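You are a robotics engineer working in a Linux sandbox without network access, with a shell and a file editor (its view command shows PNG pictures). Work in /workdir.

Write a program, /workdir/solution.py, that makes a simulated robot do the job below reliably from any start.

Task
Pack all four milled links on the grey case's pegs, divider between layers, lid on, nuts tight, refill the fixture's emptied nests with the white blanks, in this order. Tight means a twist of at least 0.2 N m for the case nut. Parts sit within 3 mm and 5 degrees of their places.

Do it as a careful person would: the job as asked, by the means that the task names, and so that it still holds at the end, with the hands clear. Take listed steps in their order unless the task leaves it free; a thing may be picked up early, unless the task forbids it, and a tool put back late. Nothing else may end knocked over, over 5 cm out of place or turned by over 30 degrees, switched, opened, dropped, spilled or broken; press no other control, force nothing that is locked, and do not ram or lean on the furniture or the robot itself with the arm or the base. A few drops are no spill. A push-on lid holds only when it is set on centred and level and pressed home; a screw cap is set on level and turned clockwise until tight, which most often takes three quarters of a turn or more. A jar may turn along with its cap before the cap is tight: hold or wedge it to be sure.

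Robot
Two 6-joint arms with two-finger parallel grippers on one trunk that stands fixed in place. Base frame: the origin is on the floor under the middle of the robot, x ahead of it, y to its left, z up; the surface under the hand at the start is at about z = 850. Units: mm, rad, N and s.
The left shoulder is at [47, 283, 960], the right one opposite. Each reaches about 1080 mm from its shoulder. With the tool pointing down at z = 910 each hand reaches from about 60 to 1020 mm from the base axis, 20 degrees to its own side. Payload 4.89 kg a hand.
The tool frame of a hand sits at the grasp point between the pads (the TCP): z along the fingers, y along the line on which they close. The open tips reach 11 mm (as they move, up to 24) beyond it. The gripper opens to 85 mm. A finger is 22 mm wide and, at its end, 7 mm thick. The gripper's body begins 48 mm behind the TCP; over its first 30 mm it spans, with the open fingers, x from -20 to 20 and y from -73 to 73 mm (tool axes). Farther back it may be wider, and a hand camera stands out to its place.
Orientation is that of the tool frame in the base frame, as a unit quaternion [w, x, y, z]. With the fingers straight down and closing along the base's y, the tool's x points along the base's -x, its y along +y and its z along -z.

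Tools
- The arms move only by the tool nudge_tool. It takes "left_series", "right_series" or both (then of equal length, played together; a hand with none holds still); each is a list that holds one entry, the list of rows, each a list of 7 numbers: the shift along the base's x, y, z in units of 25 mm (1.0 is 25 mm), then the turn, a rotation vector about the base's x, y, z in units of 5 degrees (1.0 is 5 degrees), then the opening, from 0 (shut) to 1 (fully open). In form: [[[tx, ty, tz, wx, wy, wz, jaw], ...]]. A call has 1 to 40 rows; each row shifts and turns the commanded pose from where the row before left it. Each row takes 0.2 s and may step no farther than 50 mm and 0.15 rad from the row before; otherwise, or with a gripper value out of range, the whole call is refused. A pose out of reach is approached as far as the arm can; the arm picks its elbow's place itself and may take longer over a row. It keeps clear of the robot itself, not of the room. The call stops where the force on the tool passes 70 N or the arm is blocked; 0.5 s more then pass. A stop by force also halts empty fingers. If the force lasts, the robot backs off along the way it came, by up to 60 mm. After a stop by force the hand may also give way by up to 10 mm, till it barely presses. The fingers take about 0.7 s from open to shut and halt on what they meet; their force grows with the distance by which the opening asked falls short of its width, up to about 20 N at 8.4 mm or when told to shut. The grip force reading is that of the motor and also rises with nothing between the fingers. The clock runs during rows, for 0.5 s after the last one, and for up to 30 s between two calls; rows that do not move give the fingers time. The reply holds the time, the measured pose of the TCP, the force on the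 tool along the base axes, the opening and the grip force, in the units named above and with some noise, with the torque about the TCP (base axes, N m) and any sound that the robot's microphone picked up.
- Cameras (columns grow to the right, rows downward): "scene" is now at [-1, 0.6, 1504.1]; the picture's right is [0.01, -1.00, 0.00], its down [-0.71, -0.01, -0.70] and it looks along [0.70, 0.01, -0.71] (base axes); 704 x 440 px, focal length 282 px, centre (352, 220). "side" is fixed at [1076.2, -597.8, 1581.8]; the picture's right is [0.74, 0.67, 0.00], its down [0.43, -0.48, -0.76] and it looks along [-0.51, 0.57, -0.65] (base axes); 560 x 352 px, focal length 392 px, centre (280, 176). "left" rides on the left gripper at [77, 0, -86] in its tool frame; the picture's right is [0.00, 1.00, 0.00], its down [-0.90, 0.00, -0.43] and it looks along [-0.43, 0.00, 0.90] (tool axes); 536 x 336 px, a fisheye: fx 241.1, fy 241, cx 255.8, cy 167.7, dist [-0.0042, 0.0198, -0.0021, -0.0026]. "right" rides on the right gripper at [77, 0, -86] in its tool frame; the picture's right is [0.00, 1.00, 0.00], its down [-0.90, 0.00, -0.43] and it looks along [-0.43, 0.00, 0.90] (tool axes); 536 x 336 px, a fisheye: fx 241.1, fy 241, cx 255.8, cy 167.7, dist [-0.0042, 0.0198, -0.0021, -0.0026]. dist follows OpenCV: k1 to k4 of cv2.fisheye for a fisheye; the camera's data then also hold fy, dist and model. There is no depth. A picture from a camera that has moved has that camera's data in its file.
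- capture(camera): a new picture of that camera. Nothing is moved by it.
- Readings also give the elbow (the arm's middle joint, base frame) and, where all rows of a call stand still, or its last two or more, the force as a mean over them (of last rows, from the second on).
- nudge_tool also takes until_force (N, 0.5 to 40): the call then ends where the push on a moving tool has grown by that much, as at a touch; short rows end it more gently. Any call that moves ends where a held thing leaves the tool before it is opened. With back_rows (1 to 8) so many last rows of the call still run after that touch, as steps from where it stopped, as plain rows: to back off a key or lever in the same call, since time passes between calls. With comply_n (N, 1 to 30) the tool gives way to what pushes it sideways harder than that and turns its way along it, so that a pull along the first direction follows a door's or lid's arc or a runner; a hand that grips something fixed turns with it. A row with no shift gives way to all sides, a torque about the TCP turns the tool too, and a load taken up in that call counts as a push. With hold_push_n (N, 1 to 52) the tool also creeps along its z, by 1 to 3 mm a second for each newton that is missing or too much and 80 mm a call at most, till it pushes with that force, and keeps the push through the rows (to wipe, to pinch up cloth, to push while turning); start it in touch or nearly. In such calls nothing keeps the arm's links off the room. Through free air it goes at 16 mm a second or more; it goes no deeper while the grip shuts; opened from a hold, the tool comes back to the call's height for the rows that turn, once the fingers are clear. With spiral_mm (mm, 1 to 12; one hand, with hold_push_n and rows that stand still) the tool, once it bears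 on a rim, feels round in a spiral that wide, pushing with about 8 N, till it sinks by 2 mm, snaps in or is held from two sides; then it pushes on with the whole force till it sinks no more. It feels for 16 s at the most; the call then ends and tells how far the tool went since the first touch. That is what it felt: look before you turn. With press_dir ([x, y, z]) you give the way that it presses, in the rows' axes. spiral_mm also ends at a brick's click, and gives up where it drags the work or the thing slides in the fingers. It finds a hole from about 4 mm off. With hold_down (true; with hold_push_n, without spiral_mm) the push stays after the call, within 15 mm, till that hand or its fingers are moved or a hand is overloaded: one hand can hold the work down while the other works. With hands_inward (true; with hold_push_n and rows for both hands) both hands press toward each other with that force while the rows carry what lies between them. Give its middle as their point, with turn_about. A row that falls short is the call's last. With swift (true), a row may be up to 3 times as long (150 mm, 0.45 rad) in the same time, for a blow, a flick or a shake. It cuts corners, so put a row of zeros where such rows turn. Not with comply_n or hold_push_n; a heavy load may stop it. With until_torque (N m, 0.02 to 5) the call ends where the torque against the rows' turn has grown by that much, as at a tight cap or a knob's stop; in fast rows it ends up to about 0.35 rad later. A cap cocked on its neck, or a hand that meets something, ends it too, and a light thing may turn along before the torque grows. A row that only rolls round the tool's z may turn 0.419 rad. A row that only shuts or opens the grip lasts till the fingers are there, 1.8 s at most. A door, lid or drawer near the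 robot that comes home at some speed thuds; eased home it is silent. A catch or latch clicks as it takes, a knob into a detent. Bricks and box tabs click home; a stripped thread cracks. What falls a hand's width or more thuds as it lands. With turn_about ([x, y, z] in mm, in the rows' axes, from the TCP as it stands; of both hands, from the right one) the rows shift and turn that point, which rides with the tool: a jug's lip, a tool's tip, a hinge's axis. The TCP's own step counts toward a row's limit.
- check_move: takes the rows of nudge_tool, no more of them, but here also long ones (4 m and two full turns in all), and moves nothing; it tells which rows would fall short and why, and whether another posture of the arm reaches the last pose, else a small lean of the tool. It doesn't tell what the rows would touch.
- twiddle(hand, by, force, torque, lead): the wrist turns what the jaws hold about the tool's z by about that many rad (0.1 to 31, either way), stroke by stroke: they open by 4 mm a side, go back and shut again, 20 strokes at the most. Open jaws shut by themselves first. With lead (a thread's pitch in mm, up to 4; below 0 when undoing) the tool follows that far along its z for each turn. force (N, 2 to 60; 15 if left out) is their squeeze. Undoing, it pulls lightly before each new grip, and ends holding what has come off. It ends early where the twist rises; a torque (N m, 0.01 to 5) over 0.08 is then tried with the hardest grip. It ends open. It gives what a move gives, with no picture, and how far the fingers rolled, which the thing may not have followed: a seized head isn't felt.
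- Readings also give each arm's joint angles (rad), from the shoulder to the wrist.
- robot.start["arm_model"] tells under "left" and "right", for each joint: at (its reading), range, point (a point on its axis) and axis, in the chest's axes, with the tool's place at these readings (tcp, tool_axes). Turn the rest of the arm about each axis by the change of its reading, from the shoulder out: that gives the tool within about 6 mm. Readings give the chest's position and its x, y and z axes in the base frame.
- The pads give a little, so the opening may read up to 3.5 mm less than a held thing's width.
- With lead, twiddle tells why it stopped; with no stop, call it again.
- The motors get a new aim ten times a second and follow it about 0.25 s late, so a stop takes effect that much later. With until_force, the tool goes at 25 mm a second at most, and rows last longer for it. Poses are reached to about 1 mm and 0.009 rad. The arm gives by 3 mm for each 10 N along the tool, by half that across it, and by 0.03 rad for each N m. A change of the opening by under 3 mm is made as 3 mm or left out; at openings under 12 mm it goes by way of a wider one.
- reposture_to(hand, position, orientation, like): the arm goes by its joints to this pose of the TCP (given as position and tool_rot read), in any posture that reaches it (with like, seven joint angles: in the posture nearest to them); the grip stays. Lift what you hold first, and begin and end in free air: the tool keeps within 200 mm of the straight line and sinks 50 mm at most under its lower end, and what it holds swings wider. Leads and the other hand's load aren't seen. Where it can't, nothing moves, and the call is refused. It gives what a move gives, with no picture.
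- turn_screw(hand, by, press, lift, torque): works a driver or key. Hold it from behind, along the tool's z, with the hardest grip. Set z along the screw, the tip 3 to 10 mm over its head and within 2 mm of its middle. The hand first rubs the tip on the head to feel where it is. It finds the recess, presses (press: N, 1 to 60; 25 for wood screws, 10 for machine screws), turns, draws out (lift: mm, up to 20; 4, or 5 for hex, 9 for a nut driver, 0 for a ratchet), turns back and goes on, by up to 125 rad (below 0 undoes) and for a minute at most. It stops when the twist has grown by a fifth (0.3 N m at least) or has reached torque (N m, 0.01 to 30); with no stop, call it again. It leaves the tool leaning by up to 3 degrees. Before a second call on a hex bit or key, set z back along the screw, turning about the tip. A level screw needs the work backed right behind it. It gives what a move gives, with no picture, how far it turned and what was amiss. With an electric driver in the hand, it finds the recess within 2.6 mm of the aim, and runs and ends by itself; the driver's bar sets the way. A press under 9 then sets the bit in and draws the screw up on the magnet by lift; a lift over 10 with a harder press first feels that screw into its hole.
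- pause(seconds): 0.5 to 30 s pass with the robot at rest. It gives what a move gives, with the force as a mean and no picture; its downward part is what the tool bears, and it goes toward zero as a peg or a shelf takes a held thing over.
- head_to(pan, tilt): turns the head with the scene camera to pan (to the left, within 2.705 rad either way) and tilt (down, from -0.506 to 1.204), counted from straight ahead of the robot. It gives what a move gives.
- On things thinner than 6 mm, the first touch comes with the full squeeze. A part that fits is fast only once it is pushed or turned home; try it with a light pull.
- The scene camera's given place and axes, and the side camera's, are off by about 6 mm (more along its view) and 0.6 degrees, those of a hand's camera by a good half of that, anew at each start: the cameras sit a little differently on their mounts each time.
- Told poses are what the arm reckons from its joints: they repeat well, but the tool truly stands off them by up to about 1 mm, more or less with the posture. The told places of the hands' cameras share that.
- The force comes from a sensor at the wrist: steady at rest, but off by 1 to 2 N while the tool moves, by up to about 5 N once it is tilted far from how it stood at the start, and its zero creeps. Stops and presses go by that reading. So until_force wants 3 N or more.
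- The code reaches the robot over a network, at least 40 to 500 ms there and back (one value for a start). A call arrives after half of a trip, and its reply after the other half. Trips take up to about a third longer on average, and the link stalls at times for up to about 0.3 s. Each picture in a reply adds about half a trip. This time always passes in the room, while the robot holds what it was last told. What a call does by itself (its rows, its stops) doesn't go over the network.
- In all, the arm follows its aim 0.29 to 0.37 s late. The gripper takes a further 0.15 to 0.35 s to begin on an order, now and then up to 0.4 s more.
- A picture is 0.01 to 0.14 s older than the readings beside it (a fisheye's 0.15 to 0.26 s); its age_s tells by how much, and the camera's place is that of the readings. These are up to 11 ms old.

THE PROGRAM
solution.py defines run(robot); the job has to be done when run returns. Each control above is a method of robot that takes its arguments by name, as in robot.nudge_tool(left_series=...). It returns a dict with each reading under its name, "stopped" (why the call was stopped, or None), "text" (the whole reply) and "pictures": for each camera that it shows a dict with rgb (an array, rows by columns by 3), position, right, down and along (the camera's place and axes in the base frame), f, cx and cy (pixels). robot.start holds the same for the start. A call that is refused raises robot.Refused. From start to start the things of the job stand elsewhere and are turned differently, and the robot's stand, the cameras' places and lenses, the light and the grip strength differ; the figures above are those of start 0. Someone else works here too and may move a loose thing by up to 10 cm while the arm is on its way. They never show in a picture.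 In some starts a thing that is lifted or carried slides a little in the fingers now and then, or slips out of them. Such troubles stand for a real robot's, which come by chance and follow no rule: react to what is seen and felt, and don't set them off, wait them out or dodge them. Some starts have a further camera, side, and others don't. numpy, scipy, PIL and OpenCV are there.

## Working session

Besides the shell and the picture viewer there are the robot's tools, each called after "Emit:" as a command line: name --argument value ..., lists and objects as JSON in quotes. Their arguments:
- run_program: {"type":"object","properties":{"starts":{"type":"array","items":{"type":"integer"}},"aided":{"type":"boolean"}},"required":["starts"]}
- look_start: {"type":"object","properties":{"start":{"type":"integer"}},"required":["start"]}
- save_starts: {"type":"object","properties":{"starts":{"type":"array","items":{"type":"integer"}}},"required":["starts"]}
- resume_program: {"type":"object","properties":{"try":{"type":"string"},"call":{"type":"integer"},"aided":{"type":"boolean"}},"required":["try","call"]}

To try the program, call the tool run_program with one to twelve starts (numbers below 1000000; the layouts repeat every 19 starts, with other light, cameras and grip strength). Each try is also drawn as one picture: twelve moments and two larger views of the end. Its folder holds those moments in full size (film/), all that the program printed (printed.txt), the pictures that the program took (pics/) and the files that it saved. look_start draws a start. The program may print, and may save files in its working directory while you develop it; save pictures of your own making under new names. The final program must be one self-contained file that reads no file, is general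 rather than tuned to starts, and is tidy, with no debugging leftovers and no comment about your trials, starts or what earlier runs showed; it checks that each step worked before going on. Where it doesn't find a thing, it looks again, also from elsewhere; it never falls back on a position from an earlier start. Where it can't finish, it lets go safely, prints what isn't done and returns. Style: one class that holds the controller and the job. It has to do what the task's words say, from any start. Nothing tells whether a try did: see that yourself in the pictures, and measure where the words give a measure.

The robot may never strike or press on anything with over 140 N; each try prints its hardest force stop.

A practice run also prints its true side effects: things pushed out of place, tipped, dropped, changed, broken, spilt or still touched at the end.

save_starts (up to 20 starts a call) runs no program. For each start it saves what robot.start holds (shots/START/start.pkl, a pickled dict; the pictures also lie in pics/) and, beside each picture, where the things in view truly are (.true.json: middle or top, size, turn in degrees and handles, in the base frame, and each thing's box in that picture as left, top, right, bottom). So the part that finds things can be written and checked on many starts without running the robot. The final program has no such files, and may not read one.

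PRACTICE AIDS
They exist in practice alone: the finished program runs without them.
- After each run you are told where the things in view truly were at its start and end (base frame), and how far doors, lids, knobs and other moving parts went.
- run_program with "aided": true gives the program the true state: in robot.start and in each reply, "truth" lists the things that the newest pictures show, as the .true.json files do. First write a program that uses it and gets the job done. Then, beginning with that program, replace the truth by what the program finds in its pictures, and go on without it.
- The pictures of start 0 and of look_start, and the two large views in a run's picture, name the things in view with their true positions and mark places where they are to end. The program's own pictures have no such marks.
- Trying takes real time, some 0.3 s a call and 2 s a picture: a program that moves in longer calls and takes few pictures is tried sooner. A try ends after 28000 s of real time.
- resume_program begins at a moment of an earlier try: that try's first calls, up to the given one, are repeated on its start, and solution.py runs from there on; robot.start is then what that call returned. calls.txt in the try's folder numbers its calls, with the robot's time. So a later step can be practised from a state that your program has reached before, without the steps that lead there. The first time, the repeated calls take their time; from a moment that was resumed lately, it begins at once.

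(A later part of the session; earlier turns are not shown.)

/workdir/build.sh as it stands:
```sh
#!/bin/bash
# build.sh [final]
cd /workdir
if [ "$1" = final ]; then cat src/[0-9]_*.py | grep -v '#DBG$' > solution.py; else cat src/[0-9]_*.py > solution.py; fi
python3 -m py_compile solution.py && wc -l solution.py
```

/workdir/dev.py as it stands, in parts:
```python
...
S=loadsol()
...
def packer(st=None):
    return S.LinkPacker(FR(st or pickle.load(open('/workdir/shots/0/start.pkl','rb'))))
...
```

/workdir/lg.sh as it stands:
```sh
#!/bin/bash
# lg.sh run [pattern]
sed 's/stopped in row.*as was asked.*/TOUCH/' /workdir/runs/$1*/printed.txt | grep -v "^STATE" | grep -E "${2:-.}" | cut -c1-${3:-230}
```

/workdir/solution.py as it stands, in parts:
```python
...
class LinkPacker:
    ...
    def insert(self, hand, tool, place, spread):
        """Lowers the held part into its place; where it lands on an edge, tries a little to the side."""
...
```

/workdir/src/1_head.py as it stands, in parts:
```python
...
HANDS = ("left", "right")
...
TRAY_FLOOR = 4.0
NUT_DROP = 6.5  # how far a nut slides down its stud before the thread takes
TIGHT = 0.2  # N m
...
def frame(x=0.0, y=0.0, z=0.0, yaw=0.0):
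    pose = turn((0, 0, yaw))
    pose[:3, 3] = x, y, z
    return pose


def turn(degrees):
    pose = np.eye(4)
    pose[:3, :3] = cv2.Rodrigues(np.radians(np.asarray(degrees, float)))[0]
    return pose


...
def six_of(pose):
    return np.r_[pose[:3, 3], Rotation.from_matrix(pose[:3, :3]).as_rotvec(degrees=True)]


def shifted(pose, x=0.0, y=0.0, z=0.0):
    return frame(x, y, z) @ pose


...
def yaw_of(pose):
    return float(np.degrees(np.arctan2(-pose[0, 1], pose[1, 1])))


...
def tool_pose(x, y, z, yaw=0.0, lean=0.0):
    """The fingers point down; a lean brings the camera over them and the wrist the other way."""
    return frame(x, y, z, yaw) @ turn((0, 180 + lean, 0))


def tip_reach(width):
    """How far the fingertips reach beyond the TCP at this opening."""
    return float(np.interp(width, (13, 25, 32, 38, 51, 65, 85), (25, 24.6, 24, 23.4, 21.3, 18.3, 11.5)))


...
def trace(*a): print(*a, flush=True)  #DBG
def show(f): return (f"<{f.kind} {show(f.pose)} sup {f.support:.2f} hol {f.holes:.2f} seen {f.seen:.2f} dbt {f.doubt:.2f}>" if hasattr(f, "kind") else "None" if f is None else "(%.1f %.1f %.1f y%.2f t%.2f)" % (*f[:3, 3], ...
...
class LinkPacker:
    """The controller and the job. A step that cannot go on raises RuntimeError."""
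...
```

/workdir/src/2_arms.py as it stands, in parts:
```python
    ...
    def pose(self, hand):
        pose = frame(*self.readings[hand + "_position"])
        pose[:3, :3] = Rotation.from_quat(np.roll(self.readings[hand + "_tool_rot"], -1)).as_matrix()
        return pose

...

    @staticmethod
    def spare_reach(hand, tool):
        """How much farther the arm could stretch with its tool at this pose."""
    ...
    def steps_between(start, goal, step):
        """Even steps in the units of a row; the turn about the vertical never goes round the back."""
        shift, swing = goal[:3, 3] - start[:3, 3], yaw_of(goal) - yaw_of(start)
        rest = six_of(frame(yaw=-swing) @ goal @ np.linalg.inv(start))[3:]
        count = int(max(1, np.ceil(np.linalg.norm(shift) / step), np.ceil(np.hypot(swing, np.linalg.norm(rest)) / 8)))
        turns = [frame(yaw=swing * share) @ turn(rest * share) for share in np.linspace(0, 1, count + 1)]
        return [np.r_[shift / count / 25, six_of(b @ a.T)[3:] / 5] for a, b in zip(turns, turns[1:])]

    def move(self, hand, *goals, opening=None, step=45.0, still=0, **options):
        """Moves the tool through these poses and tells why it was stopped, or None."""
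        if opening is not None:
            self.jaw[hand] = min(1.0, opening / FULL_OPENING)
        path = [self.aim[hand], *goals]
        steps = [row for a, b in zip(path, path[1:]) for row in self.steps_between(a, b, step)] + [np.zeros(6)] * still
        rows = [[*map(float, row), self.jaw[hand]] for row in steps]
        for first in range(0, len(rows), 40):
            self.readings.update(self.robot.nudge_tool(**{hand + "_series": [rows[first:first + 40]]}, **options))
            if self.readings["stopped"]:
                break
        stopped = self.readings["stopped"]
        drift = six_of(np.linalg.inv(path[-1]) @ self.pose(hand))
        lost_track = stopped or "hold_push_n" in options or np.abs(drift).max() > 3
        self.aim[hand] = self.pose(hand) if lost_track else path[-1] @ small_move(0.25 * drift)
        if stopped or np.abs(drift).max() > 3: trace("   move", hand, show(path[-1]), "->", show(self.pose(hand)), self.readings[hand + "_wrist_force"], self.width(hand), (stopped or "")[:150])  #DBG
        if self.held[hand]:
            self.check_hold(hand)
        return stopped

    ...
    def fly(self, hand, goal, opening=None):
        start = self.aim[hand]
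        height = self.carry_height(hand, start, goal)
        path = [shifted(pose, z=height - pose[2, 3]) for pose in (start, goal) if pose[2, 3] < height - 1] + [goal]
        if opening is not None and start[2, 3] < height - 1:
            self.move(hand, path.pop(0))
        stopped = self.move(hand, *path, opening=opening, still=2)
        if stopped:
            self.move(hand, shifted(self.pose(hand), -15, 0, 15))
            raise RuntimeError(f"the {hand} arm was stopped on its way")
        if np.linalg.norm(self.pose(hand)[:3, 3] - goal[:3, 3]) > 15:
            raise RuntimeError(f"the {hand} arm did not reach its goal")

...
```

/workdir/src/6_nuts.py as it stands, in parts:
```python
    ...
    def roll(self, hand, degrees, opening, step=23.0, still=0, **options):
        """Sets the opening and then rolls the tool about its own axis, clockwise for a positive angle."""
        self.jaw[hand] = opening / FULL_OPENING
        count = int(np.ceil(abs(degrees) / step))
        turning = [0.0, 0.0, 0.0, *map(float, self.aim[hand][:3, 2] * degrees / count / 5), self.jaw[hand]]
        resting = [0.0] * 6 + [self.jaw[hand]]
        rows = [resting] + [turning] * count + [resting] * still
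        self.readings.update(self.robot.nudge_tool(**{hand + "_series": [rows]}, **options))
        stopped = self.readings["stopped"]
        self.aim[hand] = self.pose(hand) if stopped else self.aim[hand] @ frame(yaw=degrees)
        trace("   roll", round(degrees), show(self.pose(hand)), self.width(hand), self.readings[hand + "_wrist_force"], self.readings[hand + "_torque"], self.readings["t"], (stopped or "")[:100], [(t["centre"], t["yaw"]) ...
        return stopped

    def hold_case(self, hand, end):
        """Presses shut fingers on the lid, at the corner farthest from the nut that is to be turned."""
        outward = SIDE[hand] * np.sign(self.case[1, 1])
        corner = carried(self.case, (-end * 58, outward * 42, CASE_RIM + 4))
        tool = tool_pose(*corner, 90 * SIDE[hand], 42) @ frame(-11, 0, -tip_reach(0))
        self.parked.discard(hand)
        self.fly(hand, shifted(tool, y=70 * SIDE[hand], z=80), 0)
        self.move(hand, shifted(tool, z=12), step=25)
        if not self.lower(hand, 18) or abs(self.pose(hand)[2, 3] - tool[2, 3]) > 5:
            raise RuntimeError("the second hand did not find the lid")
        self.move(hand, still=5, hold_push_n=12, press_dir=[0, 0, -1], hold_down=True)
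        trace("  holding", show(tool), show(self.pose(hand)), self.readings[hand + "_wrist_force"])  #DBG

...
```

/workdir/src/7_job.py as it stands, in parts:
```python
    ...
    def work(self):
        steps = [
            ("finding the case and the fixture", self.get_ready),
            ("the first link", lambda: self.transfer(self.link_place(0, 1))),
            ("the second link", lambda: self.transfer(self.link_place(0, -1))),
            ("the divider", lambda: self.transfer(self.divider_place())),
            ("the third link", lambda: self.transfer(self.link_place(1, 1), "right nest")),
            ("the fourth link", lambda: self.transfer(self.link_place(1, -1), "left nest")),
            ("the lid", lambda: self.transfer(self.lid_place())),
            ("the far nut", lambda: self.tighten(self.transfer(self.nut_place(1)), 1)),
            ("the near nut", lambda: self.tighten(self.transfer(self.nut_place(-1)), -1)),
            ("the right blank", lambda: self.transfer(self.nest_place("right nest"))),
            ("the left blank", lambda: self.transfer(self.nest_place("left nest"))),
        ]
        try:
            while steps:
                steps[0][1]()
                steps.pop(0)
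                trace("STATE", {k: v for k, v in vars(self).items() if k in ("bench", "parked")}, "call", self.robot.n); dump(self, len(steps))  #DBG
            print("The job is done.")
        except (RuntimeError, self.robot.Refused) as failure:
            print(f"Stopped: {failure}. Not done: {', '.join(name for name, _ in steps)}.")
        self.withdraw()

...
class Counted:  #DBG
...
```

View /workdir/runs/009_start13/film.png

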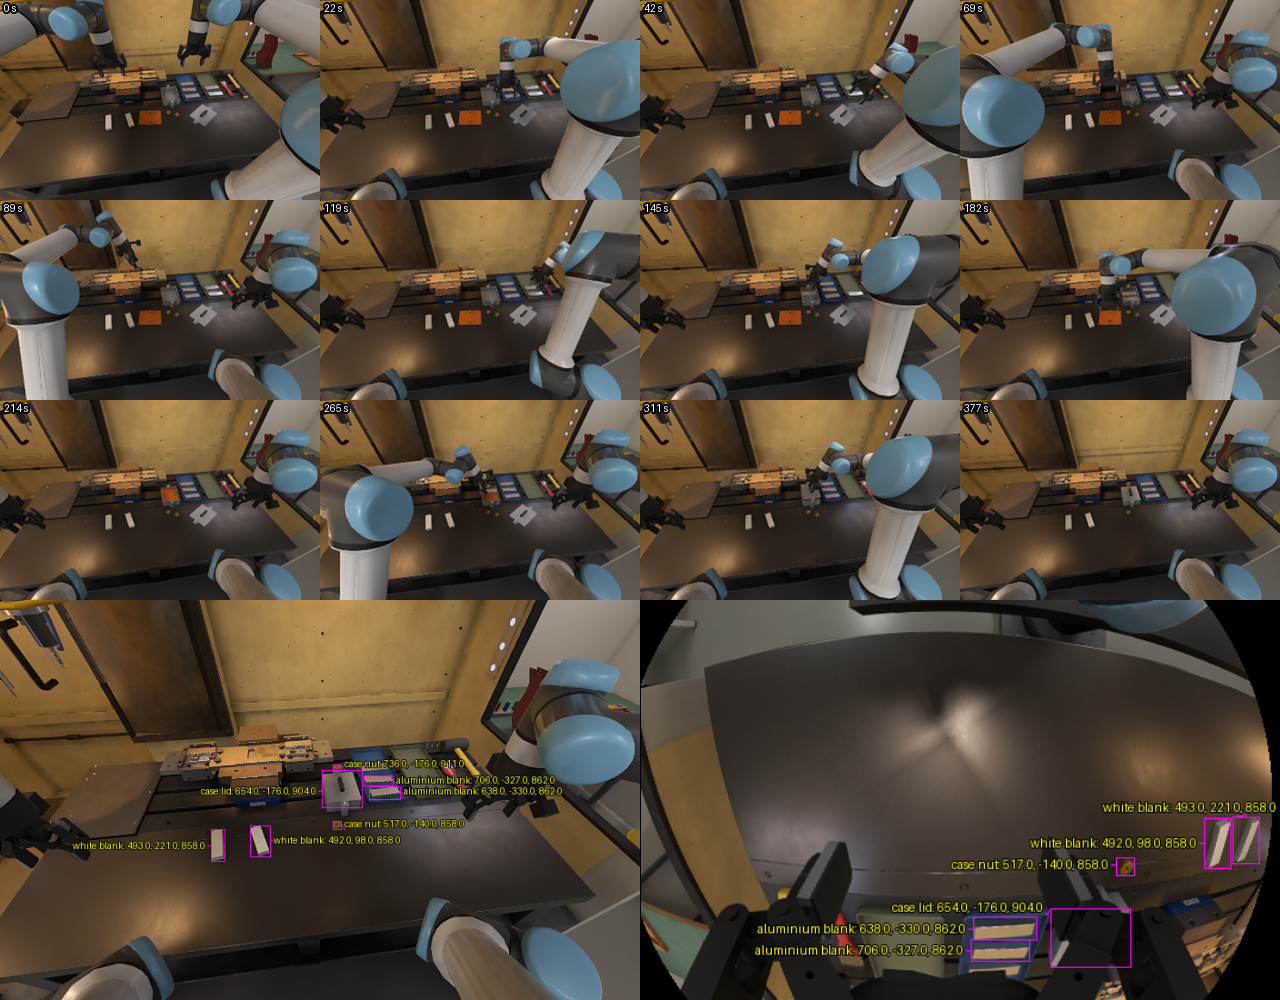

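```bash
cd /workdir && python3 - <<'EOF'
import re
def sub(f,a,b,n=1):
    s=open(f).read(); assert s.count(a)>=1,(f,a); open(f,'w').write(s.replace(a,b) if n==0 else s.replace(a,b,n))
open('ed.py','w').write('''def sub(f,a,b):
    f='/workdir/src/'+f; s=open(f).read(); assert s.count(a)==1,(f,s.count(a),a); open(f,'w').write(s.replace(a,b))
def cut(f,a,b,new):
    """replace from the start of a up to (not including) b"""
    f='/workdir/src/'+f; s=open(f).read(); i=s.index(a); j=s.index(b,i) if b else len(s); open(f,'w').write(s[:i]+new+s[j:])
''')
EOF
python3 - <<'EOF'
import sys; sys.path.insert(0,'/workdir')
from ed import *
cut('2_arms.py','    @staticmethod\n    def steps_between','    def move(','''    def within_reach(self, hand, tool):
        """The pose, drawn back toward the robot as far as the arm needs."""
        poses = (shifted(tool, x=-back) for back in range(0, 200, 5))
        return next((pose for pose in poses if self.spare_reach(hand, pose) > 8), tool)

''')
sub('2_arms.py','''        steps = [row for a, b in zip(path, path[1:]) for row in self.steps_between(a, b, step)] + [np.zeros(6)] * still
        rows = [[*map(float, row), self.jaw[hand]] for row in steps]
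''','''        poses = path[:1] + [pose for a, b in zip(path, path[1:]) for pose in poses_between(a, b, step)]
        poses += path[-1:] * still
        rows = [[*map(float, np.r_[(b - a)[:3, 3] / 25, six_of(b @ a.T)[3:] / 5]), self.jaw[hand]]
                for a, b in zip(poses, poses[1:])]
'''.replace('six_of(b @ a.T)[3:]','six_of(b @ np.linalg.inv(a))[3:]'))
cut('2_arms.py','        path = [shifted(pose, z=height - pose[2, 3]) for pose','        if stopped:\n            self.move(hand, shifted(self.pose','''        lifted, over = (shifted(pose, z=max(0.0, height - pose[2, 3])) for pose in (start, goal))
        if lifted[2, 3] > start[2, 3] + 1:
            self.move(hand, lifted)
        across = [self.within_reach(hand, pose) for pose in poses_between(self.aim[hand], over, 44.0)[:-1]]
        stopped = self.move(hand, *across, over, goal, opening=opening, still=1)
''')
sub('1_head.py','''def tip_reach(width):''','''def poses_between(start, goal, step):
    """Evenly spaced poses that end at the goal; the turn about the vertical never goes round the back."""
    shift, swing = goal[:3, 3] - start[:3, 3], yaw_of(goal) - yaw_of(start)
    rest = six_of(frame(yaw=-swing) @ goal @ np.linalg.inv(start))[3:]
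    count = int(np.ceil(max(1, np.linalg.norm(shift) / step, np.hypot(swing, np.linalg.norm(rest)) / 8)))
    upright = shifted(start, *-start[:3, 3])
    return [frame(*start[:3, 3] + shift * share, swing * share) @ turn(rest * share) @ upright
            for share in np.linspace(0, 1, count + 1)[1:]]


def tip_reach(width):''')
sub('6_nuts.py','frame(-11, 0, -tip_reach(0))','frame(11, 0, -tip_reach(0))')
sub('6_nuts.py','''        turning = [0.0, 0.0, 0.0, *map(float, self.aim[hand][:3, 2] * degrees / count / 5), self.jaw[hand]]''',
'''        axis, advance = self.aim[hand][:3, 2], NUT_PITCH * degrees / 360
        turning = [*map(float, np.r_[axis * advance / 25, axis * degrees / 5] / count), self.jaw[hand]]''')
sub('6_nuts.py','self.aim[hand] @ frame(yaw=degrees)','self.aim[hand] @ frame(z=advance, yaw=degrees)')
sub('1_head.py','NUT_DROP = 6.5','NUT_PITCH = 1.0\nNUT_DROP = 6.5')
sub('6_nuts.py','''[(t["centre"], t["yaw"]) for t in self.readings.get("truth", []) if t["name"] in ("case nut", "link case")])''','''[(t["centre"], t.get("yaw")) for t in self.readings.get("truth", []) if t["name"] in ("case nut", "link case", "case lid")])''')
sub('7_job.py','''        try:
            while steps:''','''        steps = steps[getattr(self, "skip", 0):]  #DBG
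        try:
            while steps:''')
EOF
cat > res.py <<'EOF'
# res.py RUN_DIR stateN [extra.py]: builds a solution.py that goes on from that state
import sys,pickle,base64,subprocess
subprocess.run('/workdir/build.sh')
raw=open(f'/workdir/runs/{sys.argv[1]}/state{sys.argv[2]}.pkl','rb').read(); st=pickle.loads(raw)
extra=open(sys.argv[3]).read() if len(sys.argv)>3 else 'def go(P): P.work()\n'
open('/workdir/solution.py','a').write(f'''
{extra}
def run(robot):
    import pickle,base64
    robot=Counted(robot); P=LinkPacker(robot); st=pickle.loads(base64.b64decode({base64.b64encode(raw)!r}))
    robot.n=st.pop("call"); vars(P).update(st); P.skip={sys.argv[2]}; go(P)
''')
print('call',st['call'])
EOF
python3 - <<'EOF'
import sys; sys.path.insert(0,'/workdir')
from dev import *
P=packer()
a=S.tool_pose(727,-107,1000,90,25.5); b=S.tool_pose(906,338,1000,-90,25.5)
w=S.poses_between(a,b,44)
print(np.abs(w[-1]-b).max())
for p in w: q=P.within_reach('left',p); print(S.show(p),round(P.spare_reach('left',p)),round(q[0,3]-p[0,3]))
EOF
python3 res.py 009_start13 7
```

```text
6.162975822039155e-33
(734.8 -87.7 1000.0 y82.17 t25.50) 85 0
(742.6 -68.3 1000.0 y74.35 t25.50) 73 0
(750.3 -49.0 1000.0 y66.52 t25.50) 59 0
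(758.1 -29.6 1000.0 y58.70 t25.50) 44 0
(765.9 -10.3 1000.0 y50.87 t25.50) 28 0
(773.7 9.1 1000.0 y43.04 t25.50) 13 0
(781.5 28.4 1000.0 y35.22 t25.50) -2 -15
(789.3 47.8 1000.0 y27.39 t25.50) -16 -30
(797.0 67.1 1000.0 y19.57 t25.50) -28 -45
(804.8 86.5 1000.0 y11.74 t25.50) -38 -55
(812.6 105.8 1000.0 y3.91 t25.50) -46 -65
(820.4 125.2 1000.0 y-3.91 t25.50) -52 -70
(828.2 144.5 1000.0 y-11.74 t25.50) -56 -75
(836.0 163.9 1000.0 y-19.57 t25.50) -58 -75
(843.7 183.2 1000.0 y-27.39 t25.50) -57 -75
(851.5 202.6 1000.0 y-35.22 t25.50) -53 -70
(859.3 221.9 1000.0 y-43.04 t25.50) -48 -65
(867.1 241.3 1000.0 y-50.87 t25.50) -41 -55
(874.9 260.6 1000.0 y-58.70 t25.50) -31 -45
(882.7 280.0 1000.0 y-66.52 t25.50) -20 -35
(890.4 299.3 1000.0 y-74.35 t25.50) -8 -20
(898.2 318.7 1000.0 y-82.17 t25.50) 4 -5
(906.0 338.0 1000.0 y-90.00 t25.50) 17 0
1131 solution.py
call 173
```

```bash
cd /workdir && sed -i 's/over, goal, opening=opening, still=1)/over, goal, opening=opening, still=2)/' src/2_arms.py && python3 res.py 009_start13 7
```

```text
1131 solution.py
call 173
```

Emit:
resume_program --try "009_start13" --call 173 --aided true

```text
start 13: the program ran to its end; ended at 638 s after 131 calls; force stops 0; side effects: none; picture: runs/010_start13/film.png
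truly, at the start (base frame, mm): milled link middle [806.0, -49.0, 935.0], turned 0.0 degrees; milled link middle [806.0, 307.0, 935.0], turned 0.0 degrees; milled link middle [638.0, -500.0, 862.0], turned -2.0 degrees; milled link middle [706.0, -500.0, 862.0], turned 3.0 degrees; case divider middle [501.0, -24.0, 860.0], turned 84.0 degrees; case lid middle [479.0, -355.0, 861.0], turned 126.0 degrees; case nut middle [493.0, -190.0, 858.0], turned -23.0 degrees; case nut middle [517.0, -140.0, 858.0], turned -18.0 degrees; white blank middle [492.0, 98.0, 858.0], turned 106.0 degrees; white blank middle [493.0, 221.0, 858.0], turned 99.0 degrees; aluminium blank middle [638.0, -330.0, 862.0], turned 2.0 degrees; link case middle [655.0, -175.0, 879.0], turned 0.0 degrees; aluminium blank middle [706.0, -327.0, 862.0], turned -3.0 degrees; four-nest fixture middle [816.0, 135.0, 922.0], turned 0.0 degrees; tray for blanks middle [745.0, -330.0, 861.0], turned 0.0 degrees; aluminium blank middle [774.0, -330.0, 862.0], turned 1.0 degrees
truly, at the end (base frame, mm): milled link middle [684.0, -177.0, 881.0], turned -1.0 degrees; milled link middle [626.0, -176.0, 881.0], turned 179.0 degrees; milled link middle [625.0, -176.0, 862.0], turned 0.0 degrees; milled link middle [683.0, -177.0, 862.0], turned 0.0 degrees; case divider middle [655.0, -176.0, 880.0], turned -1.0 degrees; case lid middle [654.0, -177.0, 904.0], turned -1.0 degrees; case nut middle [572.0, -175.0, 905.0], turned -131.0 degrees; case nut middle [736.0, -177.0, 905.0], turned 121.0 degrees; white blank middle [492.0, 98.0, 858.0], turned 106.0 degrees; white blank middle [493.0, 221.0, 858.0], turned 99.0 degrees; aluminium blank middle [638.0, -330.0, 862.0], turned 2.0 degrees; aluminium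 blank middle [706.0, -327.0, 862.0], turned -3.0 degrees
truly, parts that move: sliding jaw slides from -1 (shut) to 12 (open) mm: 0.1 at the start, 0.1 to 0.1 on the way, 0.1 at the end; spindle guard turns from 0 (shut) to 100 (open) degrees: 0 at the start, 0 to 0 on the way, 0 at the end; near left ball plunger slides from 0 (shut) to 2 (open) mm: -0 at the start, -0 to -0 on the way, -0 at the end
7.2 y96.08 t0.67) 25.3 [1.3, 0.5, 0.1] [-0.03, 0.09, 0.1] 606.9  [([654.0, -177.0, 904.0], 0.0), ([572.0, -175.0, 905.0], -131.0), ([736.0, -177.0, 905.0], 122.0), ([654.0, -176.0, 879.0], -1.0)]
  twist -0.11002661672793289
   roll -30 (570.4 -174.1 927.1 y125.74 t0.65) 37.1 [0.1, 0.1, 0.3] [-0.03, 0.0, -0.01] 608.8  [([654.0, -177.0, 904.0], 0.0), ([572.0, -175.0, 905.0], -131.0), ([736.0, -177.0, 905.0], 122.0), ([654.0, -176.0, 879.0], -1.0)]
   roll 250 (570.9 -174.2 926.6 y123.95 t0.51) 25.3 [0.9, 0.9, 0.3] [-0.11, 0.01, -0.27] 610.4 stopped in row 3 (left hand): the torque grew by the amount asked; the commanded pose is now the mea [([654.0, -177.0, 904.0], -1.0), ([572.0, -175.0, 905.0], -131.0), ([736.0, -177.0, 905.0], 121.0), ([654.0, -176.0, 879.0], -1.0)]
   roll -1 (570.9 -174.4 926.3 y126.00 t0.62) 37.1 [0.1, -0.4, 0.2] [0.04, 0.0, -0.01] 612.4  [([654.0, -177.0, 904.0], 0.0), ([572.0, -175.0, 905.0], -131.0), ([736.0, -177.0, 905.0], 121.0), ([654.0, -176.0, 879.0], -1.0)]
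   roll 30 (571.5 -174.1 926.5 y96.00 t0.72) 25.3 [2.9, 1.2, -0.2] [-0.05, 0.07, 0.11] 615.6  [([654.0, -177.0, 904.0], -1.0), ([572.0, -175.0, 905.0], -131.0), ([736.0, -177.0, 905.0], 121.0), ([654.0, -176.0, 879.0], -1.0)]
  twist -0.1213534926256475
   roll -30 (570.6 -174.5 926.3 y125.90 t0.77) 37.1 [-0.5, 0.0, 0.3] [-0.02, -0.08, -0.01] 617.5  [([654.0, -177.0, 904.0], 0.0), ([572.0, -175.0, 905.0], -131.0), ([736.0, -177.0, 905.0], 121.0), ([654.0, -176.0, 879.0], -1.0)]
   roll 250 (571.1 -174.1 926.8 y122.36 t0.36) 25.3 [0.3, 0.5, 0.4] [-0.08, 0.0, -0.16] 619.3 stopped in row 3 (left hand): the torque grew by the amount asked; the commanded pose is now the mea [([654.0, -177.0, 904.0], 0.0), ([572.0, -175.0, 905.0], -131.0), ([736.0, -177.0, 905.0], 121.0), ([654.0, -176.0, 879.0], -1.0)]
   roll -1 (571.1 -174.0 926.3 y125.23 t0.47) 37.1 [-0.2, 0.2, 0.2] [-0.04, -0.03, -0.01] 621.6  [([654.0, -177.0, 904.0], 0.0), ([572.0, -175.0, 905.0], -131.0), ([736.0, -177.0, 905.0], 122.0), ([654.0, -176.0, 879.0], -1.0)]
   roll 30 (571.6 -174.2 926.5 y95.27 t0.57) 25.3 [1.3, 2.3, 0.3] [-0.05, -0.12, 0.12] 624.6  [([654.0, -177.0, 904.0], -1.0), ([572.0, -175.0, 905.0], -131.0), ([736.0, -177.0, 905.0], 121.0), ([654.0, -176.0, 879.0], -1.0)]
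  twist -0.12929075036346596
   move right (711.5 -298.6 1002.2 y-89.95 t42.35) -> (711.3 -298.0 998.3 y-89.98 t41.92) [1.9, 0.7, 0.8] 0.0 
Stopped: the nut did not get tight. Not done: the near nut, the right blank, the left blank.
```

```bash
cd /workdir && ./lg.sh 010_start13 . 400 | sed -E 's/stopped in row ([0-9]+) \([a-z]+ hand\): the torque[^[]*/TORQ\1 /; s/\(\[654.0, -17[5-7].0, 904.0\], [-0-9.]+\), //; s/\.0([],)])/\1/g' | grep -v picture | awk 'NR>14' | head -95 | cut -c1-200
```

```text
  pushed -1.27
   move right (736.2 -174.8 952.2 y89.84 t0.39) -> (736.0 -174.8 948.1 y89.84 t0.32) [0.5, 0.5, -0.3] 35.8 
  near <closed case (653.1 -175.7 850.1 y-0.09 t0.03) sup 0.83 hol 0.00 seen 0.90 dbt 0.10>
  placed <nut (735.6 -175.6 902.6 y-0.09 t0.05) sup 0.88 hol 1.00 seen 1.00 dbt 0.20> [ 0.48  0.15 -0.03 -0.01 -0.02  0.  ]
   move left (595.2 -125.2 916.8 y90.04 t42.03) -> (595.3 -125.7 922.0 y90.14 t42.20) [0.6, 0.4, 1.5] 0.0 TOUCH
  holding (595.2 -125.0 923.0 y90.00 t42.00) (595.2 -125.6 921.9 y90.15 t42.46) [-1.2, 0.9, 10.5]
   roll -35 (734.9 -175.5 924.6 y125.08 t0.26) 36.8 [0.3, 0.6, 0.3] [-0.08, 0.03, 0.01] 375.5  [([493, -190, 858], -23), ([736, -176, 911], 132), ([654, -176, 879], 0)]
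   roll 250 (735.2 -176.8 924.6 y-125.23 t0.16) 25.3 [1, -2.9, 1.7] [0.02, 0.09, 0.03] 379.2  [([653, -176, 904], 0), ([493, -190, 858], -23), ([736, -177, 910], -114), ([654, -176, 879], -1)]
   roll -250 (734.7 -175.0 925.1 y125.08 t0.00) 37.1 [0.7, 0.3, -0.2] [-0.04, 0.09, 0] 382.9  [([653, -176, 904], 0), ([493, -190, 858], -23), ([736, -177, 910], -114), ([654, -176, 879], -1)]
   roll 250 (735.0 -176.3 924.1 y-125.23 t0.26) 25.6 [0.5, -1.9, 0.2] [-0.07, 0.08, 0.06] 387.3  [([653, -176, 904], 0), ([493, -190, 858], -23), ([736, -176, 910], -4), ([654, -176, 879], 0)]
   roll -250 (735.2 -175.4 924.8 y125.08 t0.16) 36.5 [0.5, 0.4, -0.4] [-0.03, 0.06, 0] 391.2  [([653, -176, 904], 0), ([493, -190, 858], -23), ([736, -176, 910], -4), ([654, -176, 879], 0)]
   roll 250 (734.9 -176.4 924.4 y-125.23 t0.26) 25.6 [0.1, -1.8, 1.7] [-0.06, 0.03, 0.03] 395.2  [([653, -176, 904], 0), ([493, -190, 858], -23), ([735, -177, 909], 105), ([653, -176, 879], -1)]
   roll -250 (734.4 -175.2 925.0 y124.97 t0.41) 37.1 [0.2, 0.5, 0.1] [-0.06, 0.03, 0.01] 398.9  [([653, -176, 904], 0), ([493, -190, 858], -23), ([735, -177, 909], 105), ([653, -176, 879], -1)]
   roll 250 (735.0 -176.4 924.4 y-125.38 t0.23) 25.3 [0.2, -2.6, 2.3] [0.01, 0, 0.02] 402.9  [([653, -176, 904], 0), ([493, -190, 858], -23), ([735, -177, 908], -145), ([653, -176, 879], -1)]
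   roll -250 (734.3 -175.2 925.1 y125.08 t0.26) 37.1 [0.1, 0.4, 0.2] [-0.04, 0.01, 0.02] 406.5  [([653, -176, 904], 0), ([493, -190, 858], -23), ([735, -177, 908], -144), ([653, -176, 879], -1)]
   roll 250 (735.0 -176.4 924.6 y-125.08 t0.26) 25.9 [-0.1, -2.1, 2.4] [-0.08, 0.02, 0.04] 410.1  [([653, -176, 904], 0), ([493, -190, 858], -23), ([735, -176, 907], -35), ([653, -176, 879], -1)]
   roll -250 (734.1 -175.2 925.2 y125.08 t0.26) 36.8 [0.1, 1, -0.1] [-0.12, -0.01, 0.02] 413.8  [([653, -176, 904], 0), ([493, -190, 858], -23), ([735, -176, 907], -35), ([653, -176, 879], -1)]
   roll 250 (735.0 -176.4 923.9 y-125.23 t0.11) 25.6 [0.3, -1.7, 0.4] [-0.1, 0.06, 0.02] 417.4  [([653, -176, 904], 0), ([493, -190, 858], -23), ([735, -176, 907], 75), ([653, -176, 879], -1)]
   roll -250 (734.6 -175.7 925.2 y125.08 t0.26) 37.1 [0.2, 0.4, 0.1] [-0.04, 0.02, 0.03] 421.3  [([653, -176, 904], 0), ([493, -190, 858], -23), ([735, -176, 907], 74), ([653, -176, 879], -1)]
   roll 250 (734.9 -176.7 924.8 y-125.08 t0.26) 25.3 [0.3, -1.8, 2] [-0.08, 0, 0.01] 425.1  [([653, -176, 904], -1), ([493, -190, 858], -23), ([735, -177, 906], -174), ([653, -176, 879], -1)]
   roll -250 (735.0 -174.9 925.0 y125.08 t0.16) 37.1 [0.2, 0.6, -0.2] [-0.07, 0.01, 0.03] 428.8  [([653, -176, 904], -1), ([493, -190, 858], -23), ([735, -177, 906], -174), ([653, -176, 879], -1)]
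   roll 250 (734.7 -176.7 924.6 y-125.08 t0.26) 25.9 [0.1, -2.1, 2] [-0.01, 0.14, 0.02] 432.4  [([653, -176, 904], 0), ([493, -190, 858], -23), ([735, -177, 905], -64), ([653, -176, 879], -1)]
   roll -250 (734.3 -175.2 925.1 y125.08 t0.26) 36.8 [0.4, -0.2, 0.2] [0.04, 0.05, 0.02] 436.1  [([653, -176, 904], 0), ([493, -190, 858], -23), ([735, -177, 905], -65), ([653, -176, 879], -1)]
   roll 250 (734.6 -175.2 924.2 y-46.41 t0.34) 25.6 [-3.7, 2.7, -0.1] [-0.18, 0.03, 0.06] 439.2 TORQ11 [([653, -176, 904], -1), ([493, -190, 858], -23), ([735, -177, 905], 144), ([653, -176, 879], -1)
   roll -87 (735.3 -176.3 924.7 y44.05 t0.41) 36.5 [0.6, 0.7, 0] [-0.11, 0.07, 0.03] 442.3  [([653, -176, 904], -1), ([493, -190, 858], -23), ([735, -177, 905], 147), ([653, -176, 879], -1)]
   roll 30 (735.5 -176.3 925.0 y14.59 t0.36) 25.3 [1.2, 0, 2.6] [-0.13, -0.02, 0.33] 445.4  [([653, -176, 904], -1), ([493, -190, 858], -23), ([735, -177, 905], 121), ([653, -176, 879], -1)]
  twist -0.30121685494377143
   move right (734.6 -175.2 924.4 y11.00 t0.34) -> (735.3 -176.1 924.1 y14.14 t0.36) [0, 0.5, 0.5] 37.1 
   move left (595.1 -55.4 1002.0 y90.00 t42.61) -> (594.7 -55.2 996.7 y90.03 t42.17) [0.1, 0.6, 0.3] 0.0 
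  near <closed case (652.8 -175.6 849.9 y-0.58 t0.03) sup 0.83 hol 0.00 seen 0.69 dbt 0.12>
  tight nut <nut (734.8 -176.0 896.2 y-0.58 t0.02) sup 0.92 hol 0.88 seen 1.00 dbt 0.23> [-0.01  0.41 -0.75 -0.02  0.01  0.  ]
===== nut None 456.6 call 230
  sightings <nut (492.6 -189.6 846.3 y0.00 t0.00) sup 1.00 hol 1.00 seen 1.00 dbt 0.45>
  pick look left False <nut (493.8 -190.3 847.1 y0.00 t0.00) sup 0.94 hol 1.00 seen 1.00 dbt 0.37>
  pick look left True <nut (493.0 -190.3 848.8 y-0.00 t0.01) sup 1.00 hol 1.00 seen 1.00 dbt 0.35>
  grip left nut (493.0 -190.3 876.4 y-0.00 t0.00) short -0.6 width 25.6 33.6 [0, 0.1, 0.5]
  held <nut (571.4 -211.1 925.2 y-90.03 t0.39) sup 0.84 hol 0.88 seen 0.73 dbt 1.37> change [-0.6  -0.01  1.2   0.23 -0.05 -0.  ]
  held level <nut (571.3 -212.0 924.0 y-90.03 t0.19) sup 0.85 hol 0.88 seen 0.75 dbt 0.26> change [ 0.31 -0.09  0.08  0.01 -0.02 -0.  ]
  near <closed case (653.6 -176.7 850.4 y-0.58 t0.09) sup 0.87 hol 0.00 seen 0.95 dbt 0.10>
  seat (571.7 -175.8 902.9 y-0.58 t0.09)
   settle 2 0.22
   move left (571.7 -174.9 926.0 y-89.96 t0.26) -> (571.6 -174.9 929.0 y-90.00 t0.41) [0.2, 0.6, 0.6] 25.6 TOUCH
  probe 0 0 short -1.02 off [-0.13  0.03] [0.2, 0.6, 0.6] [-0.12, 0.05, -0.01]
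  near <closed case (653.6 -177.0 850.2 y-0.65 t0.02) sup 0.71 hol 0.00 seen 0.91 dbt 0.12>
  placed <nut (571.6 -175.0 902.6 y-0.65 t0.04) sup 0.94 hol 1.00 seen 1.00 dbt 0.19> [-0.04  1.1  -0.12  0.06  0.    0.  ]
   move right (711.1 -228.1 917.2 y-89.95 t42.02) -> (711.0 -228.2 922.3 y-89.90 t42.20) [2.2, 0.9, 2.8] 0.0 TOUCH
  holding (711.1 -228.2 923.1 y-90.00 t42.00) (710.9 -228.3 922.2 y-89.85 t42.46) [0.4, 1.4, 11.5]
   roll -215 (571.3 -175.7 926.7 y124.97 t0.11) 37.1 [-0.1, -0.1, 0.2] [0, -0.02, -0.01] 512.4  [([572, -175, 911], -113), ([736, -177, 905], 121), ([654, -176, 879], -1)]
   roll 250 (571.3 -175.7 925.4 y-124.97 t0.11) 25.6 [1.3, -0.6, 0.3] [0.02, 0, 0.02] 516.0  [([571, -176, 910], -3), ([735, -177, 905], 122), ([653, -176, 879], 0)]
   roll -250 (571.0 -176.0 926.6 y125.08 t0.23) 36.5 [0.3, 0, -0.2] [-0.02, 0.04, -0.01] 519.6  [([572, -176, 910], -3), ([735, -177, 905], 122), ([653, -176, 879], 0)]
   roll 250 (571.8 -175.4 926.2 y-125.08 t0.23) 25.6 [1.4, 1.7, 3] [-0.04, 0.01, 0.01] 523.3  [([572, -176, 910], 107), ([736, -177, 905], 122), ([654, -176, 879], 0)]
   roll -250 (571.4 -175.9 926.2 y125.08 t0.11) 37.1 [0.4, 0.3, 0.3] [-0.06, 0.05, -0.01] 526.8  [([572, -176, 910], 107), ([736, -177, 905], 122), ([654, -176, 879], 0)]
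   roll 250 (571.2 -176.0 926.0 y-125.08 t0.11) 25.3 [0.8, -0.2, 2.8] [-0.06, -0.03, 0.01] 530.4  [([572, -176, 909], -143), ([736, -177, 905], 122), ([654, -176, 879], 0)]
   roll -250 (571.6 -175.7 926.5 y125.08 t0.11) 37.1 [-0.2, 0.1, -0.1] [-0.04, -0.04, -0.01] 534.1  [([572, -176, 909], -143), ([736, -177, 905], 122), ([654, -176, 879], 0)]
   roll 250 (571.3 -176.0 925.1 y-124.97 t0.26) 25.9 [0.7, 0.2, 0.1] [-0.09, -0.03, 0.02] 537.7  [([572, -176, 908], -33), ([736, -177, 905], 122), ([654, -176, 879], 0)]
   roll -250 (571.1 -176.3 926.3 y125.23 t0.11) 36.5 [0.2, 0.2, 0.7] [-0.06, 0.02, 0] 541.4  [([572, -176, 908], -33), ([736, -177, 905], 122), ([654, -176, 879], 0)]
   roll 250 (571.9 -175.4 925.7 y-124.97 t0.11) 25.6 [1.2, 3.2, 2.5] [-0.07, 0.06, 0.02] 545.2  [([572, -176, 907], 77), ([736, -177, 905], 122), ([654, -176, 879], 0)]
   roll -250 (571.8 -176.5 926.4 y124.97 t0.11) 37.1 [0.1, 0.1, 0.1] [-0.05, 0, 0] 549.0  [([572, -176, 907], 76), ([736, -177, 905], 122), ([654, -176, 879], 0)]
   roll 250 (571.4 -175.8 925.7 y-124.87 t0.11) 25.6 [1.6, -0.7, 3.3] [-0.02, 0.02, 0.02] 552.9  [([572, -176, 907], -173), ([736, -177, 905], 122), ([654, -176, 879], 0)]
   roll -250 (571.1 -176.1 926.1 y125.08 t0.11) 37.8 [0.1, 0.4, 0.2] [-0.06, -0.01, -0.01] 556.6  [([572, -176, 907], -174), ([736, -177, 905], 122), ([654, -176, 879], 0)]
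   roll 250 (571.6 -175.6 925.8 y-125.08 t0.11) 25.9 [0.8, 2.4, 3.1] [-0.07, 0.01, 0.02] 560.2  [([572, -176, 906], -63), ([736, -177, 905], 122), ([654, -176, 879], 0)]
   roll -250 (571.1 -176.0 926.1 y125.08 t0.23) 36.8 [0.1, 0.6, 0.4] [-0.1, 0.01, -0.01] 564.0  [([572, -176, 906], -64), ([736, -177, 905], 122), ([654, -176, 879], 0)]
   roll 250 (571.6 -175.6 925.7 y-124.97 t0.11) 25.6 [1, 2.3, 3.1] [-0.06, 0.03, 0.01] 567.9  [([572, -176, 905], 46), ([736, -177, 905], 122), ([654, -176, 879], 0)]
   roll -250 (571.1 -175.8 925.8 y125.08 t0.11) 36.5 [0.6, -0.2, 0.4] [0, 0.06, 0] 571.5  [([572, -176, 905], 46), ([736, -177, 905], 122), ([654, -176, 879], 0)]
   roll 250 (571.0 -175.4 925.4 y-43.43 t0.16) 25.3 [1.8, -0.2, 0.5] [-0.01, 0.1, -0.23] 574.6 TORQ11 [([572, -176, 905], -120), ([736, -177, 905], 122), ([654, -176, 879], 0)]
   roll -84 (571.7 -175.4 926.2 y43.33 t0.26) 37.1 [0.1, 0, 0.1] [-0.03, 0, -0.02] 577.3  [([572, -176, 905], -118), ([736, -177, 905], 122), ([654, -176, 879], 0)]
   roll 30 (571.4 -175.7 926.5 y13.55 t0.34) 25.6 [0.2, -0.5, 0.5] [-0.1, -0.09, 0.04] 580.4  [([572, -175, 905], -128), ([736, -177, 905], 122), ([654, -176, 879], -1)]
  twist -0.060569200797041624
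   roll -114 (571.2 -175.3 926.4 y127.54 t0.11) 36.8 [0.2, 0.1, -0.1] [-0.02, 0.02, 0] 582.8  [([572, -175, 905], -128), ([736, -177, 905], 122), ([654, -176, 879], -1)]
   roll 250 (571.1 -175.2 926.6 y126.10 t0.26) 25.3 [1, 0.4, 0.1] [-0.01, -0.06, -0.26] 584.6 TORQ3 [([572, -175, 905], -129), ([736, -177, 905], 122), ([654, -176, 879], -1)]
   roll -1 (571.6 -175.3 926.9 y127.28 t0.26) 37.1 [0.2, 0.2, 0.1] [-0.05, 0, -0.02] 586.6  [([572, -175, 905], -129), ([736, -177, 905], 122), ([654, -176, 879], -1)]
   roll 30 (571.4 -175.2 926.8 y97.87 t0.26) 25.3 [1.2, 0.4, 0.2] [-0.03, -0.02, 0.11] 589.9  [([572, -175, 905], -129), ([736, -177, 905], 122), ([654, -176, 879], -1)]
  twist -0.12988257229126066
   roll -28 (571.5 -175.3 926.2 y125.59 t0.16) 37.1 [0.3, 0.1, 0.4] [-0.03, 0.02, 0] 591.5  [([572, -175, 905], -129), ([736, -177, 905], 122), ([654, -176, 879], -1)]
   roll 250 (570.9 -174.8 926.5 y124.31 t0.26) 25.3 [0.5, 0.7, 0.3] [-0.1, -0.04, -0.22] 593.1 TORQ3 [([572, -175, 905], -130), ([736, -177, 905], 122), ([654, -176, 879], -1)]
   roll -1 (571.6 -174.6 926.9 y125.90 t0.26) 37.1 [0.1, 0.2, -0.2] [-0.05, -0.01, 0] 595.1  [([572, -175, 905], -130), ([736, -177, 905], 122), ([654, -176, 879], -1)]
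   roll 30 (571.5 -174.8 926.8 y96.00 t0.47) 25.3 [0.7, 0.1, 0.4] [-0.02, -0.04, 0.14] 598.2  [([572, -175, 905], -130), ([736, -177, 905], 122), ([654, -176, 879], -1)]
  twist -0.1397631181249556
   roll -30 (570.7 -174.8 926.4 y125.39 t0.51) 37.1 [0.3, 0.6, 0] [-0.11, 0.01, -0.01] 600.0  [([572, -175, 905], -130), ([736, -177, 905], 122), ([654, -176, 879], -1)]
   roll 250 (570.7 -174.5 926.6 y124.31 t0.47) 25.3 [1.1, 0.9, 0.3] [-0.11, -0.01, -0.25] 601.6 TORQ3 [([572, -175, 905], -130), ([736, -177, 905], 122), ([654, -176, 879], -1)]
   roll -1 (571.2 -174.5 926.9 y126.00 t0.36) 37.1 [0.2, 0.4, 0.2] [-0.08, 0.01, -0.01] 603.9  [([572, -175, 905], -130), ([736, -177, 905], 122), ([654, -176, 879], -1)]
   roll 30 (571.2 -174.3 927.2 y96.08 t0.67) 25.3 [1.3, 0.5, 0.1] [-0.03, 0.09, 0.1] 606.9  [([572, -175, 905], -131), ([736, -177, 905], 122), ([654, -176, 879], -1)]
  twist -0.11002661672793289
   roll -30 (570.4 -174.1 927.1 y125.74 t0.65) 37.1 [0.1, 0.1, 0.3] [-0.03, 0, -0.01] 608.8  [([572, -175, 905], -131), ([736, -177, 905], 122), ([654, -176, 879], -1)]
   roll 250 (570.9 -174.2 926.6 y123.95 t0.51) 25.3 [0.9, 0.9, 0.3] [-0.11, 0.01, -0.27] 610.4 TORQ3 [([572, -175, 905], -131), ([736, -177, 905], 121), ([654, -176, 879], -1)]
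   roll -1 (570.9 -174.4 926.3 y126.00 t0.62) 37.1 [0.1, -0.4, 0.2] [0.04, 0, -0.01] 612.4  [([572, -175, 905], -131), ([736, -177, 905], 121), ([654, -176, 879], -1)]
   roll 30 (571.5 -174.1 926.5 y96.00 t0.72) 25.3 [2.9, 1.2, -0.2] [-0.05, 0.07, 0.11] 615.6  [([572, -175, 905], -131), ([736, -177, 905], 121), ([654, -176, 879], -1)]
  twist -0.1213534926256475
   roll -30 (570.6 -174.5 926.3 y125.90 t0.77) 37.1 [-0.5, 0, 0.3] [-0.02, -0.08, -0.01] 617.5  [([572, -175, 905], -131), ([736, -177, 905], 121), ([654, -176, 879], -1)]
   roll 250 (571.1 -174.1 926.8 y122.36 t0.36) 25.3 [0.3, 0.5, 0.4] [-0.08, 0, -0.16] 619.3 TORQ3 [([572, -175, 905], -131), ([736, -177, 905], 121), ([654, -176, 879], -1)]
   roll -1 (571.1 -174.0 926.3 y125.23 t0.47) 37.1 [-0.2, 0.2, 0.2] [-0.04, -0.03, -0.01] 621.6  [([572, -175, 905], -131), ([736, -177, 905], 122), ([654, -176, 879], -1)]
   roll 30 (571.6 -174.2 926.5 y95.27 t0.57) 25.3 [1.3, 2.3, 0.3] [-0.05, -0.12, 0.12] 624.6  [([572, -175, 905], -131), ([736, -177, 905], 121), ([654, -176, 879], -1)]
  twist -0.12929075036346596
   move right (711.5 -298.6 1002.2 y-89.95 t42.35) -> (711.3 -298.0 998.3 y-89.98 t41.92) [1.9, 0.7, 0.8] 0.0 
Stopped: the nut did not get tight. Not done: the near nut, the right blank, the left blank.
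```

```bash
cd /workdir && grep -n -i -E "twist|rolled|stroke" runs/008_start0/printed.txt | cut -c1-520 | tail -7; grep -o "stopped in row 11 (left[^[]*" runs/010_start13/printed.txt; for r in runs/00[79]*; do echo $r $(grep "  grip " $r/printed.txt | sed -E 's/.*grip (left|right) (\w+).*width ([0-9.]+) ([0-9.]+).*/\1:\2:\4/' | tr '\n' ' '); done
```

```text
113:fingers rolled: 4.049
114:strokes: 4
115:stopped: it turns too hard, or the strokes slip, at about 0.23 N m
175:fingers rolled: 0.698
176:strokes: 1
200:fingers rolled: 0.698
201:strokes: 1
stopped in row 11 (left hand): the torque grew by the amount asked; the commanded pose is now the me 
runs/007_start0 grip right link (707.3 -357.0 882.5 y-85.89 t25.48) short 0.1 width 32.0 [1.3, -1.4, 0.0] grip right link (638.6 -357.1 882.7 y-90.83 t25.48) short 0.6 width 31.7 [1.8, -1.5, -0.1] grip left divider (476.5 125.0 882.7 y6.92 t25.47) short -0.8 width 14.0 [-0.2, -1.1, -0.5] grip left link (806.2 101.1 955.6 y90.21 t25.53) short -0.1 width 31.7 [0.0, -1.2, -0.5] grip left link (806.1 438.1 955.4 y-89.69 t25.58) short 0.5 width 31.7 [-0.3, -0.1, -0.6] grip right lid (450.6 -185.1 878.6 y1.61 t25.41) short -0.1 width 60.1 [-0.6, -0.4, 1.5] grip left blank (459.0 344.3 879.4 y-23.82 t25.50) short 0.9 width 32.0 [0.4, 0.1, -0.5] grip left blank (540.0 260.8 878.7 y23.21 t25.52) short 0.7 width 31.7 [0.4, -1.9, -1.0]
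runs/009_start13 right:link:33.9 right:link:33.9 right:divider:33.5 left:link:34.1 left:link:33.3 right:lid:33.4 right:nut:33.8
runs/009_start3 right:link:22.2 right:link:23.3 right:divider:23.2 left:link:22.7
runs/009_start6 right:link:24.3 right:link:24.9 left:divider:24.7 left:link:24.9
```

```bash
cd /workdir && sed -n '100,122p;160,204p' runs/008_start0/printed.txt | grep -v -E "joint|elbow|chest|head|^left_" | cut -c1-330
```

```text
right_position: [734.4, -29.6, 927.3]
right_tool_rot: [0.013, -0.224, 0.974, 0.005]
right_wrist_force: [0.2, -0.4, -0.4]
right_mean force: [0.18, -0.62, -0.67]
right_torque: [0.06, 0.03, 0.01]
right_gripper_width: 39.3
right_grasp_force: 0.1
fingers rolled: 4.049
strokes: 4
stopped: it turns too hard, or the strokes slip, at about 0.23 N m
   picture 5 right (734.4 -29.6 927.3 y25.91 t1.60) 39.3 t 584.8
   picture 6 right (734.6 -29.7 972.1 y25.91 t1.60) 49.9 t 590.1
   picture 7 right (453.7 -59.6 953.4 y0.23 t0.11) 85.3 t 593.9
  pick look right False <nut (453.5 -59.5 850.1 y-0.00 t0.00) sup 1.00 hol 1.00 seen 1.00 dbt 0.34>
   picture 8 right (453.7 -59.8 908.3 y-0.23 t0.00) 85.3 t 596.0
  pick look right True <nut (454.0 -59.8 850.0 y-0.00 t0.01) sup 0.98 hol 1.00 seen 1.00 dbt 0.34>
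  grip right nut (454.0 -59.8 877.5 y-0.00 t0.00) short -0.0 width 25.2 [-0.1, 0.1, 0.1]
right_position: [571.4, -26.5, 922.3]
right_tool_rot: [-0.002, 0.09, 0.996, -0.001]
right_wrist_force: [-0.4, 0.2, -0.1]
right_mean force: [-0.43, 0.22, -0.02]
right_torque: [-0.01, -0.06, 0.01]
right_gripper_width: 0.0
right_grasp_force: 16.4
fingers rolled: 0.698
strokes: 1
stopped: the grip shut on nothing
t: 634.5
right_position: [571.4, -26.5, 922.3]
right_tool_rot: [-0.002, 0.09, 0.996, -0.001]
right_wrist_force: [-0.4, 0.2, -0.1]
right_mean force: [-0.43, 0.22, -0.02]
right_torque: [-0.01, -0.06, 0.01]
right_gripper_width: 0.0
right_grasp_force: 16.4
fingers rolled: 0.698
strokes: 1
stopped: the grip shut on nothing
   picture 11 right (571.4 -26.5 922.3 y-10.33 t0.26) 0.0 t 634.5
   picture 12 right (571.0 -26.6 966.7 y-10.33 t0.26) 49.7 t 640.2
```

```bash
cd /workdir && awk '$2>563 && $2<576' runs/010_start13/calls.txt; ls runs/010_start13/*.pkl
cat > exp2.py <<'EOF'
def go(P):
    h='left'; P.jaw={'left':0.43,'right':0.0}; P.aim={k:P.pose(k) for k in HANDS}
    P.roll(h,140,0)
    for i in range(12): P.roll(h,4,0,step=2,still=3)
    for lim,st in ((0.2,1),(0.25,1),(0.3,1),(0.3,3),(0.4,1),(0.5,1),(0.7,1)):
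        trace('limit',lim,st)
        P.roll(h,yaw_of(P.aim[h])-40.5,37,still=2)
        P.roll(h,30,0,step=st,until_torque=lim)
    P.roll(h,yaw_of(P.aim[h])-40.5,37,still=2)
    for tq in (0.25,0.35):
        r=P.robot.twiddle(hand=h,by=1.5,lead=1.0,torque=tq); trace(r['stopped'],r['text'][-120:],[(t['centre'],t.get('yaw')) for t in r['truth'] if 'nut' in t['name']])
EOF
python3 res.py 010_start13 8 exp2.py
```

```text
274 564.0 s nudge_tool
275 567.9 s nudge_tool
276 571.5 s nudge_tool
277 574.6 s nudge_tool
runs/010_start13/state8.pkl
1131 solution.py
call 230
```

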